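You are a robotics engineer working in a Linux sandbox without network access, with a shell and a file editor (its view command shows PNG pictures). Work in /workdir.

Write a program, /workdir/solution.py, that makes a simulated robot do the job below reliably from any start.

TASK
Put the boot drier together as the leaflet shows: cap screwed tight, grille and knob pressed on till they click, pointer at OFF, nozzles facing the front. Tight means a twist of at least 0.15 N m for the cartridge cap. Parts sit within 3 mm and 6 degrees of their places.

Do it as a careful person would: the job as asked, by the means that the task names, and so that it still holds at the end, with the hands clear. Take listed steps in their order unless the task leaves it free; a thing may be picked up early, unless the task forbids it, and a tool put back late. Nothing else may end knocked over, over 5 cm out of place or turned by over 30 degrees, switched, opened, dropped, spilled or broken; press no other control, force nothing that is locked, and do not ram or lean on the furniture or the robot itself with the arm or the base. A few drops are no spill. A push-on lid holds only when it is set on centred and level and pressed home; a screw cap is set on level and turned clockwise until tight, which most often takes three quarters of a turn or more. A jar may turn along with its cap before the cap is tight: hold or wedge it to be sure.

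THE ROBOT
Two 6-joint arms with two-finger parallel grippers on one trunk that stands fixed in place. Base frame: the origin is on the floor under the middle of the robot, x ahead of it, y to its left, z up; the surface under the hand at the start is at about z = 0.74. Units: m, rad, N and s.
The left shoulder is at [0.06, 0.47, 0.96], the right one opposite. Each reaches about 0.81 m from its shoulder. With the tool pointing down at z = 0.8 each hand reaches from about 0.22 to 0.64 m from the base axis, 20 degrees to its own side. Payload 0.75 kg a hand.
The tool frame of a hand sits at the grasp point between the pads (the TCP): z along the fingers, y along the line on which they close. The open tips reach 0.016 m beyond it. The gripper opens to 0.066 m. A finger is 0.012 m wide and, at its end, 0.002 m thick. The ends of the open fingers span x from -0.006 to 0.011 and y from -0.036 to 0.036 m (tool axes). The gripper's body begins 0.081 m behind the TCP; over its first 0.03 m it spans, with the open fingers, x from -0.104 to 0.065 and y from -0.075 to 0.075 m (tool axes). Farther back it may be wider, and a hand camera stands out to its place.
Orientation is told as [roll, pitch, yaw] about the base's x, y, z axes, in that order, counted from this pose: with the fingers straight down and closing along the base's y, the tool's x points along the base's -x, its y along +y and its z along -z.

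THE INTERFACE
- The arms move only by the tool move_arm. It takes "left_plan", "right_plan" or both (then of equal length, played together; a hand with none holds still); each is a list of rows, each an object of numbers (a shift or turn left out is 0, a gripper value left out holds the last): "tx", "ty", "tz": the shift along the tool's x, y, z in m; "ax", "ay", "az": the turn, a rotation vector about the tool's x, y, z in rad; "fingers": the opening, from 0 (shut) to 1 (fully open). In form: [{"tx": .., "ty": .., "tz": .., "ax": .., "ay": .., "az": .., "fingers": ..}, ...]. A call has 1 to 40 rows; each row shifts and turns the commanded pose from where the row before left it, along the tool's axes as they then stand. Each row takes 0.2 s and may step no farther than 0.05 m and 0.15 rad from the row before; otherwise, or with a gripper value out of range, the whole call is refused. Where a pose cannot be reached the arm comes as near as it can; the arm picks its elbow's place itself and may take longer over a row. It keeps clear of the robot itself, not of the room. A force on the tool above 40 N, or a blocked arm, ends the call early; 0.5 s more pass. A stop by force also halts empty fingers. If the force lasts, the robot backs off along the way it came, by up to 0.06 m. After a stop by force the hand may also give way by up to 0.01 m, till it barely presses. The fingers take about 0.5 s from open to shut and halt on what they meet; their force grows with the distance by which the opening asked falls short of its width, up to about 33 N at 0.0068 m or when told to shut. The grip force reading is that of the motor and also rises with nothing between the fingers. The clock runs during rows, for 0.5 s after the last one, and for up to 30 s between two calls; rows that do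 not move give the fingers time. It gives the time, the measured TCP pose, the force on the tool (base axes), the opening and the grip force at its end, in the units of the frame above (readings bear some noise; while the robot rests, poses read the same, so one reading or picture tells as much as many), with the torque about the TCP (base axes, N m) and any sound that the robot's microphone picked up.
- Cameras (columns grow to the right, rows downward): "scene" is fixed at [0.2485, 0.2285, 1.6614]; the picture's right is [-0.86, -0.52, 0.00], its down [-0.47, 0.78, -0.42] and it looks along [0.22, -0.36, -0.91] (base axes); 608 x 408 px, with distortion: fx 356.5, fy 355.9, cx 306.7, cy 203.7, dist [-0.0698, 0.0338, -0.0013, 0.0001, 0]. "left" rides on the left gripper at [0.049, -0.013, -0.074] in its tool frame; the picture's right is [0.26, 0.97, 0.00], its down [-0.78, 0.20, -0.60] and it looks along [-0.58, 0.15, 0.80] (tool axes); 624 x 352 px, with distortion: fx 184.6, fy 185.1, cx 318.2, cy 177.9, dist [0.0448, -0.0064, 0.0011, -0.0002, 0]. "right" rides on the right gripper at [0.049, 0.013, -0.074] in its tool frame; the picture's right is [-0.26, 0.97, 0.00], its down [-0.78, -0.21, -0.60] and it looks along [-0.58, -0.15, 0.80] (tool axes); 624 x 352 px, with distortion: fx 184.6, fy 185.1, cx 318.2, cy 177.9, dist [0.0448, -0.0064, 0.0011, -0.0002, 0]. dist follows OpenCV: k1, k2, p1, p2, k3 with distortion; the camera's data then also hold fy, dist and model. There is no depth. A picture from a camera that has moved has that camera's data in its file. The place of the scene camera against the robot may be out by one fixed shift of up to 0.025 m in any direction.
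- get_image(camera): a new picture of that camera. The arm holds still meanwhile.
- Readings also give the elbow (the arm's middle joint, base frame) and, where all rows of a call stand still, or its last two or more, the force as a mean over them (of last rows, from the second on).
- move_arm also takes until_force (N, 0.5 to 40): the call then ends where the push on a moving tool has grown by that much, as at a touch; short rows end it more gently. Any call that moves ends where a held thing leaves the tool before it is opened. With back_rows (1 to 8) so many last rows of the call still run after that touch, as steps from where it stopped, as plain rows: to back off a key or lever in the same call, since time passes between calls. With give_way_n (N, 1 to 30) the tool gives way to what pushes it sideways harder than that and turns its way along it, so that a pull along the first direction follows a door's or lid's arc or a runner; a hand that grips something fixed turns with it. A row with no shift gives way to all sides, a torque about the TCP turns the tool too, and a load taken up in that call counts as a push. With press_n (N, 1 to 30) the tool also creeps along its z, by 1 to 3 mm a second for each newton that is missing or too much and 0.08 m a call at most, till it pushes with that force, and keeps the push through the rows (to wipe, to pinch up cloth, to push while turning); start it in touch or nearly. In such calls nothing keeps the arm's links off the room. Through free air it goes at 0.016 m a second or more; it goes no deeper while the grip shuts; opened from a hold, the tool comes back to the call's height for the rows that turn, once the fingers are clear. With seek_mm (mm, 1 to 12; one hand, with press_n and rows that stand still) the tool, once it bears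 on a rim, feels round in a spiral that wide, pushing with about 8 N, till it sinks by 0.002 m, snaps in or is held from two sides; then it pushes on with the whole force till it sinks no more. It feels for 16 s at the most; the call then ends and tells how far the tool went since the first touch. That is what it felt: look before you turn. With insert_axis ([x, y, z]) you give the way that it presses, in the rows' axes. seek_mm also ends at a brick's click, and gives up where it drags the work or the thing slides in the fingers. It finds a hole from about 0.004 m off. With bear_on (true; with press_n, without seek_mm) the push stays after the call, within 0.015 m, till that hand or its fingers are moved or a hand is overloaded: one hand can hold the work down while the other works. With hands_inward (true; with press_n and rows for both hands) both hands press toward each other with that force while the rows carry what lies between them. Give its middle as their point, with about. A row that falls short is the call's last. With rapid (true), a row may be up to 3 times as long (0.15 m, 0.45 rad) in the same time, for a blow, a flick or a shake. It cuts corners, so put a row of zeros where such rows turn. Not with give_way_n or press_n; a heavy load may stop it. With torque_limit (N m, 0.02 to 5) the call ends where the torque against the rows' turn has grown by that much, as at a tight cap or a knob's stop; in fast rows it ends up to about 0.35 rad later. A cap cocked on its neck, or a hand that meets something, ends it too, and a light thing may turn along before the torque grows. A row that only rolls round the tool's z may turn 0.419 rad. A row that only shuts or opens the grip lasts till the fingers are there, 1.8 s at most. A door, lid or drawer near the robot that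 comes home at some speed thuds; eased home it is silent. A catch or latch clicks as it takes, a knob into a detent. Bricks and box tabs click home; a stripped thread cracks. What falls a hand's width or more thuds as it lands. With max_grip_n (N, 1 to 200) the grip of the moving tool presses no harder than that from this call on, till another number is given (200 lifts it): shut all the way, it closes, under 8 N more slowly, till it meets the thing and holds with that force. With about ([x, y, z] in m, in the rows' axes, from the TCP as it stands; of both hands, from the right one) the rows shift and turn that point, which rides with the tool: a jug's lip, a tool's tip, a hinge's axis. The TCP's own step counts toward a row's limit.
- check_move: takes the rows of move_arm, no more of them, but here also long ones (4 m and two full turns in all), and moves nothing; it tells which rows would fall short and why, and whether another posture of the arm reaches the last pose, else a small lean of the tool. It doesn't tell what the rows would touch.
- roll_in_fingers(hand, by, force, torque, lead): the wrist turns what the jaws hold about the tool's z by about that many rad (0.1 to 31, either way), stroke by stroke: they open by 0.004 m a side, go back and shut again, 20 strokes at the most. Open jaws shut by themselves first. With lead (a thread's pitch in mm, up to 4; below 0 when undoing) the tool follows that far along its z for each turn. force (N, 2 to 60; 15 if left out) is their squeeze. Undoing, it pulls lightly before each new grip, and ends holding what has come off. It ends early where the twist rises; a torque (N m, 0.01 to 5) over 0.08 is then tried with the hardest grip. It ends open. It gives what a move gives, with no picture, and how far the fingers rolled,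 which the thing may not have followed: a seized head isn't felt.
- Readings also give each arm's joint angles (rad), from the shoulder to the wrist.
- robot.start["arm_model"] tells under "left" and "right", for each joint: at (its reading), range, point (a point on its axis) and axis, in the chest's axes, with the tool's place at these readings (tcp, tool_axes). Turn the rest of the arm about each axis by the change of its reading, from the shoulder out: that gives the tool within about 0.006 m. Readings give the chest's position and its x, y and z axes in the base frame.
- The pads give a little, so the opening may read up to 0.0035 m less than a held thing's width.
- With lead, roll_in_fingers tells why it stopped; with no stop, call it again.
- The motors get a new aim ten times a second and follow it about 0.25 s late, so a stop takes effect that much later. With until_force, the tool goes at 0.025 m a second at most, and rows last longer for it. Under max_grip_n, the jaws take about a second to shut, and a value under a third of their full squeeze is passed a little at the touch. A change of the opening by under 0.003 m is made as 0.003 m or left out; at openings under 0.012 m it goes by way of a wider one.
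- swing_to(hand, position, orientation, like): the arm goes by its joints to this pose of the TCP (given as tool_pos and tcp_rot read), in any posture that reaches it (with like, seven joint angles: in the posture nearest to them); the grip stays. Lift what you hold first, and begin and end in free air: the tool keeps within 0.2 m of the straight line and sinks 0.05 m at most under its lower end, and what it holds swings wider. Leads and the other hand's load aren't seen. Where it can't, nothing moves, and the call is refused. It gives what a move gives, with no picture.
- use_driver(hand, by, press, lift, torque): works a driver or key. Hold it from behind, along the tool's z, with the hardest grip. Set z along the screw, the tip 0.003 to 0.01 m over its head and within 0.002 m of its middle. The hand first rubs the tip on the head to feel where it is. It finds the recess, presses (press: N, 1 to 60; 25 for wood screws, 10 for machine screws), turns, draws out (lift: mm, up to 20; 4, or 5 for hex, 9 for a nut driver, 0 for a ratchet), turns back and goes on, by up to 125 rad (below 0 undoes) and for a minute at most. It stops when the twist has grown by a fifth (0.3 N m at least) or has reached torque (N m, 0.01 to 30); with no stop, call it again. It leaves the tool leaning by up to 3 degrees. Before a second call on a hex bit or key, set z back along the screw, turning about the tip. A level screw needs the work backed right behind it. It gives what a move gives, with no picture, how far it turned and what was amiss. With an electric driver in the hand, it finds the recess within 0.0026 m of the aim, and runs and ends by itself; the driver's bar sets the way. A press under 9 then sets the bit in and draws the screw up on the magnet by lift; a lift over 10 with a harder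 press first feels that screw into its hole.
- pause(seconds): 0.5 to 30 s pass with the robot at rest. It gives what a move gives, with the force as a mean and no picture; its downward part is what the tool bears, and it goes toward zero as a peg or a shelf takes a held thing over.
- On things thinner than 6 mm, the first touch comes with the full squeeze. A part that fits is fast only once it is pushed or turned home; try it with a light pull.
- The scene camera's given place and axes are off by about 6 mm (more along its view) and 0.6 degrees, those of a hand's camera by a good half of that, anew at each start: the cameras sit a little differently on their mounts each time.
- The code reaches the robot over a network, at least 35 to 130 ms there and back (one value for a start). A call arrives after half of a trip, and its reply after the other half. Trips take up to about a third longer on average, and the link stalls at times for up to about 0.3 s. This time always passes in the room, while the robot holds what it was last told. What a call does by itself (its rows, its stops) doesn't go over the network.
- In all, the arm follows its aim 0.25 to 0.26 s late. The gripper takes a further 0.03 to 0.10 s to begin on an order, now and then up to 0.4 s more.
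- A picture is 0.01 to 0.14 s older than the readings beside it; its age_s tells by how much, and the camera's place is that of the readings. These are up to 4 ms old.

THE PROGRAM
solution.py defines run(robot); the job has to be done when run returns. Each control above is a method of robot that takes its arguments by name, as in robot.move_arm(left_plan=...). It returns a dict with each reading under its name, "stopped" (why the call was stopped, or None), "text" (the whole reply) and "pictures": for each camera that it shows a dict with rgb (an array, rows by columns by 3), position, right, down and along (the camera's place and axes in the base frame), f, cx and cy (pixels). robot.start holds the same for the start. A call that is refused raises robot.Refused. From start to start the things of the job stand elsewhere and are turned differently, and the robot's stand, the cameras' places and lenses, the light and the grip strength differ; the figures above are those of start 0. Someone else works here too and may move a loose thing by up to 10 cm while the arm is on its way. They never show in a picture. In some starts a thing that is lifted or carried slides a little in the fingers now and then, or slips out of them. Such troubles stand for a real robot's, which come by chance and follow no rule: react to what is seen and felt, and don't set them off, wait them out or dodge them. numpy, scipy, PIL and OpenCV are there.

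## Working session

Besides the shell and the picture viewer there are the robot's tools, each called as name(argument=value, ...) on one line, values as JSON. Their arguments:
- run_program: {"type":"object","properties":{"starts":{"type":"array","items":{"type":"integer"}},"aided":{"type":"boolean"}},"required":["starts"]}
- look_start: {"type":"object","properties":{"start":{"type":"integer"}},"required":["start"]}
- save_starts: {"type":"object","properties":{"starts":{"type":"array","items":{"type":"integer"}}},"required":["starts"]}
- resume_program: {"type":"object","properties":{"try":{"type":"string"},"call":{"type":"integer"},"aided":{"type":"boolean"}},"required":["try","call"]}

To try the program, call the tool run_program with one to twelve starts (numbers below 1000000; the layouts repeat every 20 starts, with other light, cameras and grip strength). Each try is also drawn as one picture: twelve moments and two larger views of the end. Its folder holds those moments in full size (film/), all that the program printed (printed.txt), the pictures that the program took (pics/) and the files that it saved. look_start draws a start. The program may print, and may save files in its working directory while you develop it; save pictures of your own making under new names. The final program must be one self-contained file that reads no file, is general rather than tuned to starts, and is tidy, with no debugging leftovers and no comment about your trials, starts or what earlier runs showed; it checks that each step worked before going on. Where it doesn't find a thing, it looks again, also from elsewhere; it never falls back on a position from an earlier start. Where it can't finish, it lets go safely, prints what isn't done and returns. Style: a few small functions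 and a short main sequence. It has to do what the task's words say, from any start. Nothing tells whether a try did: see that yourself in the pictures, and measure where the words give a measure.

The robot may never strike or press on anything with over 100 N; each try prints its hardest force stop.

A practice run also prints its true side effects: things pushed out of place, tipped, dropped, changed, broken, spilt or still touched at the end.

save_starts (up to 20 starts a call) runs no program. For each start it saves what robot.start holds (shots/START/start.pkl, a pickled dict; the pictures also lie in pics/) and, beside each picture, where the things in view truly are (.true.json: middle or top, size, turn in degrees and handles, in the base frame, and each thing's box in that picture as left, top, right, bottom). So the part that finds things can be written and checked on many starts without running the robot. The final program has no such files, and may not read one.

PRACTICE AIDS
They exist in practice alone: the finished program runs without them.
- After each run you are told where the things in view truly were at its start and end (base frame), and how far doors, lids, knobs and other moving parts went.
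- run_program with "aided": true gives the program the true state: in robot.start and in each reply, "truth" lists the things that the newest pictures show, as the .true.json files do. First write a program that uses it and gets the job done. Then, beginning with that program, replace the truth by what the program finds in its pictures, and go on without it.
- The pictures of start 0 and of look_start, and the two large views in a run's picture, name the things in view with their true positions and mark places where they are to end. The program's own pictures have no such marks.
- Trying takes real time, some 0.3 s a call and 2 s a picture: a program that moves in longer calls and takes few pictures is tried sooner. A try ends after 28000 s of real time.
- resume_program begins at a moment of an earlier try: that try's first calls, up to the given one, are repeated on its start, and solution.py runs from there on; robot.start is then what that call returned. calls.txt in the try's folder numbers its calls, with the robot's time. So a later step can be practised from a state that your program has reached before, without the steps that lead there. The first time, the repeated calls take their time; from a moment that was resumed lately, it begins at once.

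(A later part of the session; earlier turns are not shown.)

```bash
cd /workdir; cat src/a_geo.py src/b_shapes.py src/c_view.py
```

```text
"""Puts the boot drier together as its leaflet shows.

All places are in the drier's own frame as it stands at the start: x to its right, y to its
back, z up from the bench. Each arm is calibrated against the drier with its hand camera, and
every part is located by fitting a shape to the edges in that camera's pictures.
"""
import contextlib
import itertools

import cv2
import numpy as np
from scipy.optimize import least_squares
from scipy.spatial.transform import Rotation

MM = 0.001
DEG = np.pi / 180
UP = np.array([0.0, 0.0, 1.0])


class Trouble(Exception):
    """A step did not work out."""


# ---------------------------------------------------------------- poses

def rot(axis, angle):
    """Rotation matrix about axis 0, 1 or 2."""
    i, j = (axis + 1) % 3, (axis + 2) % 3
    R = np.eye(3)
    R[i, i] = R[j, j] = np.cos(angle)
    R[j, i] = np.sin(angle)
    R[i, j] = -R[j, i]
    return R


def pose(p=(0, 0, 0), R=np.eye(3)):
    T = np.eye(4)
    T[:3, :3], T[:3, 3] = R, p
    return T


def flat(x, y, yaw=0.0, z=0.0):
    return pose((x, y, z), rot(2, yaw))


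def inv(T):
    return pose(-T[:3, :3].T @ T[:3, 3], T[:3, :3].T)


def apply(T, points):
    return np.asarray(points) @ T[:3, :3].T + T[:3, 3]


def twist(x):
    """Pose from a shift and a rotation vector."""
    return pose(x[:3], Rotation.from_rotvec(x[3:]).as_matrix())


def untwist(T):
    return np.r_[T[:3, 3], Rotation.from_matrix(T[:3, :3]).as_rotvec()]


def raised(T, height):
    return pose(UP * height) @ T


def yaw_of(T):
    return np.arctan2(T[1, 0], T[0, 0])


def lattice(*axes):
    return np.stack(np.meshgrid(*axes, indexing="ij"), -1).reshape(-1, len(axes))


def span(reach, step):
    n = int(round(reach / step))
    return np.arange(-n, n + 1) * step


def norm(v):
    return np.linalg.norm(v, axis=-1)


# ---------------------------------------------------------------- shapes (drawn in mm)

NEVER, OUTLINE, RIDGE, VALLEY = range(4)  # when an edge shows in a picture
TOP = 60 * MM  # height of the drier's deck


def oblong(w, d, z, r=0, at=(0, 0)):
    """Ring of points round a rectangle with corners of radius r."""
    points = []
    for k, (sx, sy) in enumerate([(1, 1), (-1, 1), (-1, -1), (1, -1)]):
        for a in (k + np.linspace(0, 1, 4 if r else 1)) * np.pi / 2:
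            points.append((at[0] + sx * (w / 2 - r) + r * np.cos(a),
                           at[1] + sy * (d / 2 - r) + r * np.sin(a), z))
    return np.array(points)


def circle(r, z, at=(0, 0), n=24):
    a = np.arange(n) * 2 * np.pi / n
    return np.c_[at[0] + r * np.cos(a), at[1] + r * np.sin(a), np.full(n, z)]


def slanted(w, r, back, front):
    """Oblong ring whose back and front sides lie at the given (y, z)."""
    along = np.subtract(back, front)
    ring = oblong(w, norm(along), 0, r)
    return np.c_[ring[:, 0], np.add(back, front) / 2 + ring[:, 1:2] * along / norm(along)]


def skin(rings, kinds, closed=True):
    """Edges and triangles of the surface through the rings; kinds tells how each ring shows."""
    here = np.array(rings, float) * MM
    nxt = np.roll(here, -1, 1)
    face = np.cross(nxt[1:] - here[:-1], here[1:] - nxt[:-1])
    face /= norm(face)[..., None] + 1e-15
    m, n = here.shape[:2]
    edges, triangles = [], []
    for i, j in itertools.product(range(m), range(n)):
        edges.append((here[i, j], nxt[i, j], face[max(i - 1, 0), j], face[min(i, m - 2), j], kinds[i]))
        if i < m - 1:
            a, b = face[i, j - 1], face[i, j]
            kind = OUTLINE if a @ b > 0.6 else VALLEY if a @ (nxt[i, j] - here[i, j]) > 0 else RIDGE
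            edges.append((here[i, j], here[i + 1, j], a, b, kind))
            triangles += [(here[i, j], nxt[i, j], nxt[i + 1, j]), (here[i, j], nxt[i + 1, j], here[i + 1, j])]
    if closed:
        triangles += [(r[0], r[j], r[j + 1]) for r in (here[0], here[-1]) for j in range(1, n - 1)]
    return edges, triangles


def mark(points, closed=True):
    """A line that shows on a surface."""
    p = np.array(points, float) * MM
    return [(p[j], p[(j + 1) % len(p)], UP, UP, RIDGE) for j in range(len(p) - (not closed))], []


class Shape:
    def __init__(self, *pieces):
        edges = [e for piece in pieces for e in piece[0] if e[4] != NEVER]
        self.a, self.b, self.face_a, self.face_b, self.kind = map(np.array, zip(*edges))
        self.triangles = np.array([t for piece in pieces for t in piece[1]]).reshape(-1, 3, 3)

    def piece(self, T):
        """The shape at T, as a piece of a larger one."""
        turn = T[:3, :3].T
        edges = zip(apply(T, self.a), apply(T, self.b), self.face_a @ turn, self.face_b @ turn, self.kind)
        return list(edges), list(apply(T, self.triangles))

    def samples(self, count):
        """Points spread evenly over the surface."""
        a, b, c = self.triangles.transpose(1, 0, 2)
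        area, steps = np.cumsum(norm(np.cross(b - a, c - a))), np.arange(count)
        k = np.searchsorted(area, (steps + 0.5) / count * area[-1])
        u, v = np.sqrt((steps * 0.618 + 0.3) % 1)[:, None], ((steps * 0.414 + 0.2) % 1)[:, None]
        return (1 - u) * a[k] + u * (v * b[k] + (1 - v) * c[k])


def pit(w, d, depth, at, floor=VALLEY):
    return skin([oblong(w, d, 60, at=at), oblong(w, d, 60 - depth, at=at)], [RIDGE, floor], False)


def brace_ring(x):
    inner, outer = (44, 29.9), (53.7, 39.6)
    return skin([oblong(*outer, 0, 4, (x, 0)), oblong(*outer, 13.5, 4, (x, 0)),
                 oblong(*inner, 13.5, 0.1, (x, 0)), oblong(*inner, 0, 0.1, (x, 0))], [RIDGE] * 4, False)


def finger_marks(opening):
    """The fingers' sharp edges, in the tool frame."""
    def on(side, x, z, thick=0.0):
        return x, side * (opening / MM / 2 + 0.24 + 0.0963 * (16 - z) + thick), z
    lines = [[(-26.05, -50), (-2.5, 16.65), (7.01, 16.65)], [(-17.85, -55), (1.23, -1.29), (9.0, -40)],
             [(7.01, 16.65, 3.08), (16.83, -30, 17.33)]]
    return Shape(*[mark([on(s, *p) for p in line], False) for s in (1, -1) for line in lines])


def finger_hulls(opening):
    """Triangles round both fingers with a little margin, in the tool frame."""
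    cuts = [(18, -3.7, 8, -0.8, 4), (-30, -20, 18, 3.7, 23), (-42, -24, 29, 4.8, 33), (-68, -29, 35, 7, 40)]
    half = opening / MM / 2
    return Shape(*[skin([oblong(x1 - x0, y1 - y0, z, at=((x0 + x1) / 2, s * (half + (y0 + y1) / 2)))
                         for z, x0, x1, y0, y1 in cuts], [RIDGE] * 4) for s in (1, -1)]).triangles


NECK, SHAFT = (-97, -40), (97.2, -44)
BASE = Shape(
    skin([oblong(270, 160, 5, 12), oblong(270, 160, 60, 12)], [NEVER, RIDGE], False),
    pit(51.3, 37.2, 26, (80, 40.1), NEVER), pit(51.3, 37.2, 26, (-80, 40.1), NEVER),
    pit(57.2, 43.2, 9.5, (0, 40.1)), pit(101.8, 51.8, 6.2, (0, -40)),
    skin([circle(16, 60, NECK), circle(16, 69.8, NECK), circle(13, 69.8, NECK)], [NEVER, RIDGE, RIDGE], False),
    skin([circle(2.9, 60, SHAFT, 12), circle(2.9, 70, SHAFT, 12)], [NEVER, RIDGE]))
FILTER = Shape(skin([oblong(55.8, 42, 0), oblong(55.8, 42, 16.3)], [RIDGE, RIDGE]),
               skin([oblong(50.6, 35.8, 16.3), oblong(50.6, 35.8, 19.9)], [NEVER, RIDGE]))
GRILLE = Shape(skin([oblong(65.2, 51.1, 0, 3.2), oblong(65.2, 51.1, 15, 3.2)], [RIDGE, RIDGE]),
               *[mark(oblong(3.3, 33.9, 15, at=(7.02 * k, 0))) for k in range(-3, 4)])
CARTRIDGE = Shape(skin([circle(12.45, 0), circle(12.45, 49.6)], [RIDGE, RIDGE]))
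CAP = Shape(skin([circle(20.9, 0), circle(20.9, 26.9)], [RIDGE, RIDGE]))
CATCHER = Shape(skin([oblong(100, 49.8, 0, 3.4), oblong(100, 49.8, 17.3, 3.4), oblong(94.9, 44.7, 17.3, 2),
                      oblong(94.9, 44.7, 3, 2)], [RIDGE, RIDGE, RIDGE, VALLEY]))
KNOB = Shape(skin([circle(r, z, n=36) for r, z in ((16.85, 0), (16.85, 3.3), (14.7, 3.8), (15, 19.2))],
                  [RIDGE, OUTLINE, NEVER, RIDGE]), mark([(3.9, -0.3, 21), (0, 14.8, 21), (-3.9, -0.3, 21)]),
             skin([oblong(2.2, 1.6, z, at=(0, 15.5)) for z in (3.5, 19.6)], [NEVER, RIDGE]))
DUCT = Shape(skin([oblong(49.9, 35.8, 0, 3.2), oblong(49.9, 35.8, 125.2, 3.2)], [RIDGE, RIDGE]),
             skin([oblong(41.6, 27.5, 125.2), oblong(41.6, 27.5, 159.2), oblong(36.6, 22.7, 159.2)],
                  [VALLEY, RIDGE, RIDGE]))
BRACE = Shape(brace_ring(80), brace_ring(-80), skin([oblong(110, 21.5, 0), oblong(110, 21.5, 13.5)], [RIDGE, RIDGE]))
NOZZLE = Shape(skin([oblong(49.5, 34.8, 0, 2), oblong(49.5, 34.8, 22, 2)], [RIDGE, NEVER]),
               skin([slanted(49.5, 7, (17.4, 22), (-17.4, 22)), slanted(47.1, 7, (16.2, 36), (-17.3, 28)),
                     slanted(45.3, 7, (10.5, 50), (-17, 34)), slanted(43.8, 7, (1, 61.2), (-18.5, 40)),
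                     slanted(42.1, 7, (-15.2, 69.3), (-22.6, 47.1))], [NEVER] + [OUTLINE] * 3 + [RIDGE]),
               mark(slanted(37.7, 5.5, (-15.6, 66.8), (-22.1, 49.7))))
SLOPE = np.array([[1, 0, 0], [0, np.sin(20 * DEG), np.cos(20 * DEG)]])  # the leaflet leans back
LEAFLET = Shape(mark([(-211, 0), (211, 0), (211, 304), (-211, 304)] @ SLOPE),
                *[mark([(x, 8), (x, 276)] @ SLOPE, False) for x in (-100.5, 0, 100.5)],
                *[mark([(-201, s), (201, s)] @ SLOPE, False) for s in (101, 190, 276)])

# ---------------------------------------------------------------- seeing

NO_TRIANGLES = np.zeros((0, 3, 3))
GREY, GREEN, ORANGE = range(3)


def in_batches(function, rows, size):
    """The function of the rows, worked out a few rows at a time."""
    return np.concatenate([function(batch) for batch in np.array_split(rows, len(rows) // size + 1)])


def hidden(eye, points, triangles):
    """Which points lie behind any of the triangles, seen from the eye."""
    a, b, c = (triangles[:, k] - eye for k in range(3))
    volume = np.einsum("ij,ij->i", a, np.cross(b, c))
    sides = [(np.cross(p, q) * np.sign(volume)[:, None]).T for p, q in ((a, b), (b, c), (c, a))]

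    def blocked(rays):
        u, v, w = (rays @ side for side in sides)
        total = u + v + w
        within = np.minimum(np.minimum(u, v), w) > 1e-5 * total
        return (within & (np.abs(volume) < total * (1 - 1.2 * MM / norm(rays))[:, None])).any(1)
    return in_batches(blocked, points - eye, 50000 // (len(triangles) + 1) + 1)


def trust(contrast):
    return np.clip((contrast - 0.04) / 0.2, 0, 1)


class View:
    """A hand camera's picture, with the camera's pose and what the fingers hide."""

    def __init__(self, picture, camera, fingers=NO_TRIANGLES, wood=(0, 0)):
        self.picture, self.camera, self.fingers, self.wood = picture, camera, fingers, wood
        self.image = cv2.GaussianBlur(np.sqrt(np.asarray(picture["rgb"], np.float32) + 8), (0, 0), 0.6)
        self.size = np.array(self.image.shape[1::-1])
        self.focal = np.array([picture["f"], picture.get("fy", picture["f"])])
        self.centre = np.array([picture["cx"], picture["cy"]])
        self.distortion = np.array(picture.get("dist", np.zeros(5)), float)
        self.maps = {}

    def pixels(self, points):
        p = apply(inv(self.camera), points)
        xy = p[..., :2] / np.maximum(p[..., 2:], 1e-4)
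        x, y = xy[..., 0], xy[..., 1]
        k1, k2, p1, p2, k3 = self.distortion
        r2 = np.minimum(x * x + y * y, 4.5)
        gain = 1 + r2 * (k1 + r2 * (k2 + r2 * k3))
        return np.stack([x * gain + 2 * p1 * x * y + p2 * (r2 + 2 * x * x),
                         y * gain + 2 * p2 * x * y + p1 * (r2 + 2 * y * y)], -1) * self.focal + self.centre

    def sees(self, points, screens=NO_TRIANGLES):
        """Which points are in the picture and behind neither a finger nor a screen."""
        uv = self.pixels(points)
        seen = (uv > 3).all(-1) & (uv < self.size - 4).all(-1)
        screens = np.concatenate([screens, apply(self.camera, self.fingers)])
        seen[seen] = ~hidden(self.camera[:3, 3], points[seen], screens)
        return seen

    def lookup(self, image, points, layer=None):
        """The image's values where the points fall; its border stands for all outside."""
        uv = np.clip(np.rint(self.pixels(points)), 0, self.size - 1).astype(int)
        return image[uv[..., 1], uv[..., 0]] if layer is None else image[layer, uv[..., 1], uv[..., 0]]

    def shows(self, triangles):
        """Map that is 1 where the picture shows any of the triangles (given in the camera's frame)."""
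        w, h = self.size // 4
        uv = (lattice(np.arange(h), np.arange(w))[:, None, ::-1] + 0.5) * 4
        lens = np.array([[self.focal[0], 0, self.centre[0]], [0, self.focal[1], self.centre[1]], [0, 0, 1]])
        rays = np.c_[cv2.undistortPoints(uv, lens, self.distortion)[:, 0], np.ones(w * h)]
        covered = hidden(np.zeros(3), rays, triangles).reshape(h, w).astype(np.float32)
        return cv2.resize(covered, tuple(map(int, self.size)), interpolation=cv2.INTER_NEAREST)

    def clear(self):
        """Map that is 1 where the picture shows the room, and 0 on the fingers and its border."""
        if "clear" not in self.maps:
            self.maps["clear"] = np.pad(1 - self.shows(self.fingers)[1:-1, 1:-1], 1)
        return self.maps["clear"]

    def hue(self):
        """Maps of red against green and of green against blue, counted from the bench's wood."""
        return -np.diff(np.log(self.image), axis=2) * 2 - self.wood

    def colour_maps(self):
        """How much each pixel looks grey, green and orange, from -1 to 1."""
        if "colours" not in self.maps:
            a, b = self.hue().transpose(2, 0, 1)
            likeness = [np.minimum(-b - 0.11, 0.1 - a) / 0.06, np.minimum(-a - 0.3, b + 0.05) / 0.1, (a - 0.22) / 0.08]
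            self.maps["colours"] = (np.clip(likeness, -1, 1) * self.clear()).astype(np.float32).transpose(1, 2, 0)
        return self.maps["colours"]

    def edge_maps(self, blur):
        """For eight directions, how much each pixel looks like an edge that runs that way."""
        if blur not in self.maps:
            gx, gy = (cv2.Sobel(self.image, cv2.CV_32F, k, 1 - k) / 8 for k in (1, 0))
            xx, xy, yy = (gx * gx).mean(2), (gx * gy).mean(2), (gy * gy).mean(2)
            strength, angle = trust(np.sqrt(xx + yy)) * self.clear(), np.arctan2(2 * xy, xx - yy) / 2
            layers = [(strength * np.cos(angle - k * np.pi / 8) ** 8).astype(np.float32) for k in range(8)]
            self.maps[blur] = np.array([(cv2.GaussianBlur(m, (0, 0), blur) - cv2.GaussianBlur(m, (0, 0), 10)) * self.clear()
                                        for m in layers], np.float16)
        return self.maps[blur]

    def edge_points(self, shape, T, screens=NO_TRIANGLES, step=2.5, cull=True):
        """Points on the shape's edges that show, in its own frame, and their normals in the picture."""
        to_eye = apply(inv(T), self.camera[:3, 3]) - (shape.a + shape.b) / 2
        one, other = ((face * to_eye).sum(1) > 0 for face in (shape.face_a, shape.face_b))
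        shows = np.where(shape.kind == VALLEY, one & other, (shape.kind == RIDGE) | (one != other))
        a, along = shape.a[shows], (shape.b - shape.a)[shows]
        count = np.minimum(norm(self.pixels(apply(T, a + along)) - self.pixels(apply(T, a))), 400) / step
        ends = np.r_[0, np.cumsum(count)]
        marks = np.arange(0.5, ends[-1])
        k = np.searchsorted(ends, marks) - 1
        points, along = a[k] + along[k] * ((marks - ends[k]) / count[k])[:, None], along[k]
        placed, own = apply(T, points), apply(T, shape.triangles)
        keep = (self.sees(placed, np.concatenate([screens, own])) if cull
                else ~hidden(self.camera[:3, 3], placed, own))
        points, along = points[keep], along[keep]
        tangent = self.pixels(apply(T, points + 1e-3 * along)) - self.pixels(apply(T, points))
        return points, tangent[:, ::-1] * [-1, 1] / (norm(tangent)[:, None] + 1e-12)

    def edges_near(self, uv, normal, reach):
        """Distance along each normal to the likeliest edge within reach, and that edge's weight."""
        s = np.arange(-reach - 1, reach + 1.01, 0.5)
        profile = 0
        for aside in (-1.2, 0, 1.2):
            at = uv[:, None] + normal[:, None] * s[:, None] + aside * (normal[:, None, ::-1] * [1, -1])
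            profile += cv2.remap(self.image, at.astype(np.float32), None, cv2.INTER_CUBIC,
                                 borderMode=cv2.BORDER_REPLICATE) / 3
        slope = np.sqrt(((profile[:, 2:] - profile[:, :-2]) ** 2).mean(2))
        left, mid, right, s = slope[:, :-2], slope[:, 1:-1], slope[:, 2:], s[2:-2]
        merit = ((mid >= left) & (mid > right)) * np.sqrt(mid) * np.exp(-0.5 * (s / (0.7 * reach)) ** 2)
        best, found = (np.arange(len(uv)), merit.argmax(1)), merit.max(1) > 0
        nudge = 0.25 * (left - right)[best] / np.minimum((left - 2 * mid + right)[best], -1e-9)
        return (s[best[1]] + nudge) * found, trust(mid[best]) * found


class Fit:
    """A shape's pose fitted to a view, from a first guess.

    slack is how far the pose may plausibly lie from the expected one: three shifts and three
    turns along the axes of the frame pivot (given in the shape's frame).
    """

    def __init__(self, view, shape, guess, slack, screens=NO_TRIANGLES, reaches=(4, 3, 2, 2),
                 pivot=np.eye(4), expected=None):
        home = (guess if expected is None else expected) @ pivot
        frame, prior = guess @ pivot, 1 / np.square(slack)
        self.pose, self.score, self.count, self.weight = guess, 0.0, 0, np.zeros((6, 6))
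        for reach in reaches:
            points, normal = view.edge_points(shape, frame @ inv(pivot), screens)
            if len(points) < 12:
                return
            points = apply(inv(pivot), points)
            uv = view.pixels(apply(frame, points))
            distance, weight = view.edges_near(uv, normal, reach)
            moved = [view.pixels(apply(frame @ twist(x), points)) for x in np.eye(6) * 1e-5]
            slopes = ((moved - uv) * normal).sum(2).T / 1e-5
            off, step = untwist(inv(home) @ frame), np.zeros(6)
            for _ in range(5):
                w = weight / (1 + ((distance - slopes @ step) / (0.3 * reach)) ** 2) ** 2
                information = slopes.T @ (w[:, None] * slopes)
                step = np.linalg.solve(information + np.diag(prior), slopes.T @ (w * distance) - prior * off)
            frame = frame @ twist(step)
        self.pose, self.count, self.weight = frame @ inv(pivot), len(points), information
        self.score = float((weight * np.exp(-0.5 * ((distance - slopes @ step) / 0.6) ** 2)).mean())


def likely_poses(views, shape, guesses, shifts, screens=NO_TRIANGLES, keep=4, blur=1.5, cull=True):
    """The guesses, each shifted in every given way, that best match the pictures' edges."""
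    ranked = []
    for T in guesses:
        merit = np.zeros(len(shifts))
        for view in views:
            points, normal = view.edge_points(shape, T, screens, 4, cull)
            way = np.rint(np.arctan2(normal[:, 1], normal[:, 0]) * 8 / np.pi).astype(int) % 8
            maps, placed = view.edge_maps(blur), apply(T, points)
            merit += in_batches(lambda some: view.lookup(maps, placed + some[:, None], way).sum(1, float), shifts, 100)
        for _ in range(2):
            shift = shifts[merit.argmax()]
            ranked.append((merit.max(), pose(shift) @ T))
            merit[norm(shifts - shift) < 3.5 * MM] = -np.inf
    return [T for _, T in sorted(ranked, key=lambda r: -r[0])[:keep]]


def best_fit(view, shape, guesses, slack, screens=NO_TRIANGLES, **options):
    fits = [Fit(view, shape, T, slack, screens, **options) for T in guesses]
    return max(fits, key=lambda fit: fit.score * fit.count ** 0.5)
```

```bash
cd /workdir; cat src/d_kin.py src/e_arm.py src/f_parts.py
```

```text
# ---------------------------------------------------------------- an arm's joints

LIMITS = np.array([[-3.05, -1.81, 0.04, -3.05, 0.0, -3.05], [3.05, 1.22, 3.1, 3.05, 2.19, 3.05]])
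UPPER, CRANK, FORE, HAND = 0.30584, 0.1958, 0.3, 0.1998  # link lengths; the upper arm is cranked
FLANGE = rot(1, np.pi / 2)


def forward(q):
    """Pose of the tool in the shoulder's frame."""
    fore = rot(2, q[0]) @ rot(1, q[1] + q[2] - np.pi / 2)
    R = fore @ rot(0, q[3]) @ rot(1, q[4]) @ rot(0, q[5]) @ FLANGE
    return pose(elbow_at(q) + FORE * fore[:, 0] + HAND * R[:, 2], R)


def elbow_at(q):
    return UPPER * (rot(2, q[0]) @ rot(1, q[1] + CRANK))[:, 2]


def inverse(T):
    """Joint angles for a tool pose in the shoulder's frame; the arm is straight if it is too far."""
    wrist = T[:3, 3] - HAND * T[:3, 2]
    bend = np.arccos(np.clip((wrist @ wrist - UPPER ** 2 - FORE ** 2) / (2 * UPPER * FORE), -1, 1))
    waist = np.arctan2(wrist[1], wrist[0])
    upper = np.arctan2(norm(wrist[:2]), wrist[2]) - np.arctan2(FORE * np.sin(bend), UPPER + FORE * np.cos(bend))
    R = (rot(2, waist) @ rot(1, upper + bend - np.pi / 2)).T @ T[:3, :3] @ FLANGE.T
    return np.array([waist, upper - CRANK, bend + CRANK, np.arctan2(R[1, 0], -R[2, 0]),
                     np.arccos(np.clip(R[0, 0], -1, 1)), np.arctan2(R[0, 1], R[0, 2])])


def rows_through(poses):
    """Rows for move_arm that lead from the first of the poses through the others."""
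    return [dict(zip(("tx", "ty", "tz", "ax", "ay", "az"), untwist(inv(a) @ b).tolist()))
            for a, b in zip(poses, poses[1:])]


def between(qa, qb, step, turn):
    """Joint angles on the way from qa to qb, the tool moving about step and turn at most each time."""
    poses = [forward(q) for q in np.linspace(qa, qb, 5)]
    moves = np.array([untwist(inv(a) @ b) for a, b in zip(poses, poses[1:])])
    count = 4 * max(norm(moves[:, :3]).max() / step, norm(moves[:, 3:]).max() / turn)
    return list(np.linspace(qa, qb, int(count) + 2)[1:])

# ---------------------------------------------------------------- an arm

BENCH = 0.74
WIDE = 66 * MM  # the jaws' full opening
DOWN = np.diag([-1.0, 1.0, -1.0])
PLAY = np.array([5, 31, 13, 5, 6.5, 6]) * 1e-3  # how far each joint's aim can move before friction yields


def upheld(q):
    """The aim that holds the arm at q against its own weight."""
    return q - [0, 0.024 * np.sin(q[1] + CRANK) + 0.008, 0.005, 0, 0, 0]


def camera_pose(picture):
    axes = np.array([picture["right"], picture["down"], picture["along"]]).T
    return pose(picture["position"], Rotation.from_matrix(axes).as_matrix())


class Arm:
    """One arm: its calibration, its hand camera, and moves that make up for the joints' friction."""

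    def __init__(self, robot, hand):
        start = robot.start
        self.robot, self.hand, self.side = robot, hand, 1 if hand == "left" else -1
        self.shoulder = pose(np.add(start["arm_model"][hand]["point"][1], start["chest position"]))
        self.part, self.grip, self.held, self.clicked, self.wood = None, None, None, False, np.zeros(2)
        self.note(start)
        self.aim, self.way = self.q, np.zeros(6)
        self.mount, self.offsets, self.tweak = raised(self.shoulder, -BENCH), np.zeros(6), np.eye(4)
        self.eye = inv(self.shoulder @ forward(self.q)) @ camera_pose(start["pictures"][hand])
        self.locate_eye(start["pictures"][hand])

    def note(self, reply):
        R = Rotation.from_euler("xyz", reply[self.hand + "_tcp_rot"]).as_matrix() @ DOWN
        self.q = inverse(inv(self.shoulder) @ pose(reply[self.hand + "_tool_pos"], R))
        self.opening, self.reply = reply[self.hand + "_opening"], reply
        self.clicked |= any(sound in str(reply.get("heard")) for sound in ("snap", "click"))

    def tool(self, q=None):
        return self.mount @ forward((self.q if q is None else q) + self.offsets) @ self.tweak

    def joints(self, T):
        return inverse(inv(self.mount) @ T @ inv(self.tweak)) - self.offsets

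    def picture(self):
        return self.robot.get_image(camera=self.hand)["pictures"][self.hand]

    def view(self, picture, q=None):
        return View(picture, self.tool(q) @ self.eye, apply(inv(self.eye), finger_hulls(self.opening)), self.wood)

    def look(self):
        return self.view(self.picture())

    def locate_eye(self, picture):
        """Finds where the camera really sits on the hand, from the fingers in its picture."""
        view, marks, told = View(picture, np.eye(4)), finger_marks(self.opening), inv(self.eye)
        guesses = likely_poses([view], marks, [told], lattice(*[span(9 * MM, 0.9 * MM)] * 3), blur=1.0)
        fit = best_fit(view, marks, guesses, [4 * MM] * 3 + [0.3 * DEG] * 3, expected=told, pivot=self.eye)
        if fit.score > 0.6:
            self.eye = inv(fit.pose)

    def calibrate(self, sightings):
        """Fits the arm's errors to sightings of the drier: (joint angles, camera pose, weight)."""
        spread = np.array([0.04] * 6 + [1, 1, 0.006, 0.008, 0.008, 1] + [0.0015] * 3 + [0.004] * 3)
        level = flat(*self.mount[:2, 3], yaw_of(self.mount), self.shoulder[2, 3] - BENCH)
        noise = np.diag([0.4 * MM] * 3 + [0.0015] * 3) ** 2
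        roots = [np.linalg.cholesky(np.linalg.inv(np.linalg.inv(w + np.eye(6)) + noise)).T for _, _, w in sightings]

        def misfit(x):
            self.offsets, self.mount, self.tweak = x[:6], level @ twist(x[6:12]), twist(x[12:])
            return np.concatenate([x / spread] + [root @ untwist(self.tool(q) @ self.eye @ inv(camera))
                                                  for (q, camera, _), root in zip(sightings, roots)])
        misfit(least_squares(misfit, np.zeros(18), loss="soft_l1", f_scale=2, x_scale=spread.clip(0, 0.05)).x)

    def send(self, rows, **options):
        """Plays the rows; tells why they were stopped, if they were."""
        for k in range(0, len(rows), 40):
            try:
                self.note(self.robot.move_arm(**{self.hand + "_plan": rows[k:k + 40]}, **options))
            except self.robot.Refused as refusal:
                raise Trouble("a move was refused: " + str(refusal))
            if self.reply["stopped"] or "out of reach" in self.reply["text"]:
                return self.reply["stopped"] or "out of reach"

    def follow(self, path, step=35 * MM, touching=False, **options):
        """Goes through the joint angles of the path, each joint's aim leading by its play.

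        Unless it may be touching something, it reckons the aims anew from where the joints come to rest.
        """
        aims, q, lead = [self.aim], self.q, self.aim - upheld(self.q)
        for goal in path:
            moves = np.abs(goal - q) > 0.8e-3
            self.way = np.where(moves, np.sign(goal - q), self.way)
            lead = np.where(moves, self.way * PLAY / 2, lead)
            if np.abs(upheld(q) + lead - aims[-1]).max() > 3e-3:
                aims += between(aims[-1], upheld(q) + lead, 35 * MM, 0.12)
            before, q = q, np.where(moves, goal, q)
            aims += between(aims[-1], upheld(q) + lead, step, min(0.12, 6 * step))
        stopped = self.send(rows_through([forward(aim) for aim in aims + aims[-1:]]), **options)
        LOG('      arrive', (self.tool()[:3, 3] - self.tool(q)[:3, 3]) * 1000) if step > 0.02 else 0  #D
        if stopped or np.abs(q - self.q).max() > 0.08:
            self.lost_aim()
            return stopped
        share = np.where(np.abs(self.q - before) < 0.8e-3, 0.35, 0.5)  # less for a joint that stuck
        self.aim = np.where(moves & (not touching), upheld(self.q) + self.way * PLAY * share, aims[-1])

    def lost_aim(self):
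        """Reckons the aim anew after the robot has changed it by itself."""
        self.aim = self.q if "now the measured one" in self.reply["text"] else upheld(self.q) + self.way * PLAY / 2

    def line(self, T, step=8 * MM, **options):
        """Moves the tool straight to T."""
        here = self.tool()
        x = untwist(inv(here) @ T)
        parts = int(norm(x[:3]) / max(step, 8 * MM)) + 1
        return self.follow([self.joints(here @ twist(x * (k + 1) / parts)) for k in range(parts)], step, **options)

    def miss(self, T, point=np.zeros(3)):
        """How far a point that rides with the tool is from where it would be with the tool at T."""
        return apply(self.tool(), point) - apply(T, point)

    def settle(self, T, back, within, point=np.zeros(3)):
        """Comes to T; while it misses by more than within (sideways, up), it comes again from back."""
        stopped = self.line(T, 5 * MM)
        for _ in range(4):
            miss = self.miss(T, point)
            LOG('    settle', miss * 1000)  #D
            if stopped or norm(miss[:2]) < within[0] and abs(miss[2]) < within[1]:
                break
            stopped = self.follow([self.joints(back), self.joints(T)], 6 * MM)
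        return stopped

    def push(self, force, rows=3, **options):
        """Lets the robot press straight down with that force."""
        self.send([{"tz": 0.0}] * rows, press_n=force, insert_axis=(-self.tool()[2, :3]).tolist(), **options)
        self.lost_aim()

    def roll(self, angle, torque):
        """Turns the wrist till the twist grows by torque; gives how far it went, and whether the twist stopped it."""
        before, count = self.q[5], int(abs(angle) / 0.085) + 1
        stopped = self.send([{"az": angle / count}] * count + [{"tz": 0.0}], torque_limit=torque)
        self.aim, self.way[5] = self.aim + np.eye(6)[5] * angle, np.sign(angle)
        if stopped:
            self.lost_aim()
        LOG('   stroke %.2f' % (self.q[5] - before), self.tool()[:3, 3] * 1000, self.reply[self.hand + '_torque'], self.reply[self.hand + '_wrist_force'], '%.1f' % (self.opening / MM))  #D
        return self.q[5] - before, "torque" in str(stopped)

    def jaws(self, opening):
        self.send([{"fingers": float(np.clip(opening / WIDE, 0, 1))}, {"tz": 0.0}])

    def holds(self, grip):
        return -4.5 * MM < self.opening - grip.width < 3 * MM

# ---------------------------------------------------------------- the parts and their places (mm)

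ROUND = 24  # turns at which a round part is tried


def lying(shape, axis, angle):
    """The pose of a shape that has tipped over by so many degrees, with its middle over the origin."""
    R = rot(axis, angle * DEG)
    points = shape.triangles.reshape(-1, 3) @ R.T
    return pose(-np.r_[(points.min(0) + points.max(0))[:2] / 2, points[:, 2].min()], R)


def upright(T):
    return T[2, 2] > 0.9


class Part:
    """A part: its looks, its place on the drier, how it can be held, and where it is now.

    place is x, y and the height of its foot; it meets its neighbour depth above that. It looks
    the same at so many turns. A grip is: the direction in which the jaws close (degrees from the
    part's y), the width there, the fingertips' place (to the side, ahead, up), and its cost.
    falls are the ways it can tip over: about which axis, and by how many degrees.
    """

    def __init__(self, name, shape, colour, size, place, depth, turns, grips, fastening=None, falls=()):
        self.name, self.shape, self.colour, self.turns, self.grips = name, shape, colour, turns, grips
        self.size, self.place, self.depth = np.array(size) * MM, pose(np.array(place) * MM), depth * MM
        self.rests = [np.eye(4)] + [lying(shape, *fall) for fall in falls]
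        self.fastening, self.pose, self.lost_at = fastening, None, None
        self.fitted, self.amiss, self.failed = False, False, []  # amiss: fast on the drier, but not right
        steps = [np.linspace(-s / 2, s / 2, int(s / 0.02) + 2) for s in self.size]
        self.corners = lattice(*steps) + UP * self.size[2] / 2

    def yaws(self, rest):
        """The turns, some 6 mm apart at its ends, at which the part looks different when it rests so."""
        reach = max(np.abs(apply(rest, self.corners)[:, :2]).max(), 28 * MM)
        return np.arange(0, 2 * np.pi / (self.turns if upright(rest) else 1), 6 * MM / reach)

    def lose(self):
        self.pose, self.lost_at, self.fitted = None, self.pose[:3, 3], False


def across(angle, width, height, aside=0, cost=0):
    """Grips whose fingertips are up to aside from the part's middle."""
    return [(angle, width, (x, 0, height), cost) for x in np.unique(np.linspace(-aside, aside, 5))]


def all_round(width, *place):
    return [(angle, width, place, 0) for angle in range(0, 180, 360 // ROUND)]


def parts_in_order():
    duct_grips = across(0, 27.5, 140) + across(90, 41.6, 140) + across(0, 36, 110) + across(90, 50, 110)
    nozzle_grips = (across(90, 49.5, 12) + across(90, 46.5, 36, cost=1.5) + across(90, 44.5, 51, cost=2.5)
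                    + across(0, 35, 12, cost=3))
    return [
        Part("filter", FILTER, GREY, (56, 42, 20), (0, 40.1, 50), 10, 2,
             across(0, 42, 14, 12) + across(90, 56, 14, 10, cost=1)),
        Part("grille", GRILLE, GREY, (65, 51, 15), (0, 40.1, 60.3), 10.2, 2, across(0, 51, 8, 15), "click"),
        Part("cartridge", CARTRIDGE, GREEN, (25, 25, 50), (*NECK, 30), 40, ROUND, all_round(25, 0, 0, 44),
             falls=[(0, 90)]),
        Part("cap", CAP, GREEN, (42, 42, 27), (*NECK, 60.5), 9.5, ROUND, all_round(42, -2, 0, 17), "screw"),
        Part("drip catcher", CATCHER, GREY, (100, 50, 18), (0, -40, 53.5), 6.5, 2, across(0, 50, 13, 25)),
        Part("knob", KNOB, ORANGE, (32, 32, 20), (*SHAFT, 61), 9, 1, all_round(31.5, 0, 0, 10), "click"),
        *[Part("air duct", DUCT, GREY, (50, 36, 159), (x, 40.1, 34), 26, 2, duct_grips, falls=[(0, 90), (1, 90)])
          for x in (-80, 80)],
        Part("brace", BRACE, GREY, (214, 40, 14), (0, 40.1, 159), 34, 2,
             across(0, 21.5, 7, 30) + [(90, 5, (0, end, 7), 2) for end in (104.4, -104.4)]),
        *[Part("shoe nozzle", NOZZLE, ORANGE, (50, 44, 69), (x, 40.1, 172), 21, 1, nozzle_grips,
               falls=[(0, 84), (0, -95), (1, 95), (1, -95)]) for x in (-80, 80)]]


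def block(T, size, foot=(0, 0, 0)):
    """A box of that size, standing on the point foot of the frame T."""
    return inv(T @ pose(np.add(foot, UP * size[2] / 2))), np.divide(size, 2)


def boxes(*blocks):
    return tuple(map(np.array, zip(*blocks)))


class Scene:
    """Where everything is believed to be."""

    def __init__(self):
        self.drier, self.leaflet, self.stand = np.eye(4), flat(0, 0.13), flat(0, -0.2)
        self.parts, self.front = parts_in_order(), flat(0, -0.08)

    def mark_front(self):
        """The bench is trusted to reach as far to the front as the foremost thing on it."""
        feet = [apply(part.pose, part.corners) for part in self.others()] + [[[0, -0.08, 0]]]
        self.front = self.stand @ flat(0, apply(inv(self.stand), np.concatenate(feet))[:, 1].min())

    def others(self, *without):
        return [part for part in self.parts if part.pose is not None and part not in without]

    def blocks(self, *without):
        """Boxes to keep clear of. Beside the work area, unknown things are allowed for."""
        here, leaning = np.eye(4), pose(R=rot(0, -20 * DEG))
        found = [block(here, (3, 3, 1), (0, 0, -1)), block(self.stand, (3, 1, 0.07), (0, -0.5, 0)),
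                 block(here, (2, 3, 0.03), (-1.33, 0, 0)), block(here, (2, 3, 0.13), (-1.40, 0, 0)),
                 block(here, (2, 3, 0.025), (1.35, 0, 0)), block(here, (3, 1, 0.5), (0, 0.86, 0)),
                 block(flat(0.72, 0.25) @ leaning, (1, 0.1, 0.305), (0, 0.05, 0)),
                 block(self.leaflet @ leaning, (0.42, 0.1, 0.305), (0, 0.05, 0)),
                 block(self.drier, (0.27, 0.16, TOP)),
                 block(self.drier, (0.028, 0.028, 0.07), np.r_[NECK, 0] * MM),
                 block(self.drier, (0.006, 0.006, 0.07), np.r_[SHAFT, 0] * MM)]
        found += [block(part.pose, part.size) for part in self.others(*without)]
        for part in self.parts:
            if part.lost_at is not None:
                found.append(block(flat(*part.lost_at[:2]), part.size + [0.22, 0.22, min(part.lost_at[2], TOP)]))
        return boxes(*found)

    def assembly(self):
        """The shape of the drier with all that is on it so far."""
        return Shape(BASE.piece(np.eye(4)), *[part.shape.piece(part.place) for part in self.parts if part.fitted])

    def elbow_room(self, places, *without):
        """How far each place on the bench is from the drier, the leaflet and the other parts."""
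        found = [block(self.drier, (0.27, 0.16, 1)), block(self.leaflet, (0.42, 0.3, 1), (0, 0.15, 0)),
                 block(self.stand, (3, 1, 1), (0, -0.5, 0))]
        found += [block(part.pose, part.size) for part in self.others(*without)]
        return np.min([norm(np.maximum(np.abs(apply(frame, places)) - half, 0)) for frame, half in found], 0)

    def screens(self, *without, fitted=True):
        """Triangles that may hide things from a camera; with or without the drier and what is on it."""
        return np.concatenate([apply(self.drier, DECK) if fitted else NO_TRIANGLES] + [
            apply(part.pose, part.shape.triangles) for part in self.others(*without) if fitted or not part.fitted])

    def move_drier(self, T):
        self.drier = T
        for part in self.parts:
            part.pose = T @ part.place if part.fitted else part.pose


DECK = Shape(skin([oblong(268, 158, 0, 12), oblong(268, 158, 59, 12)], [RIDGE] * 2)).triangles
```

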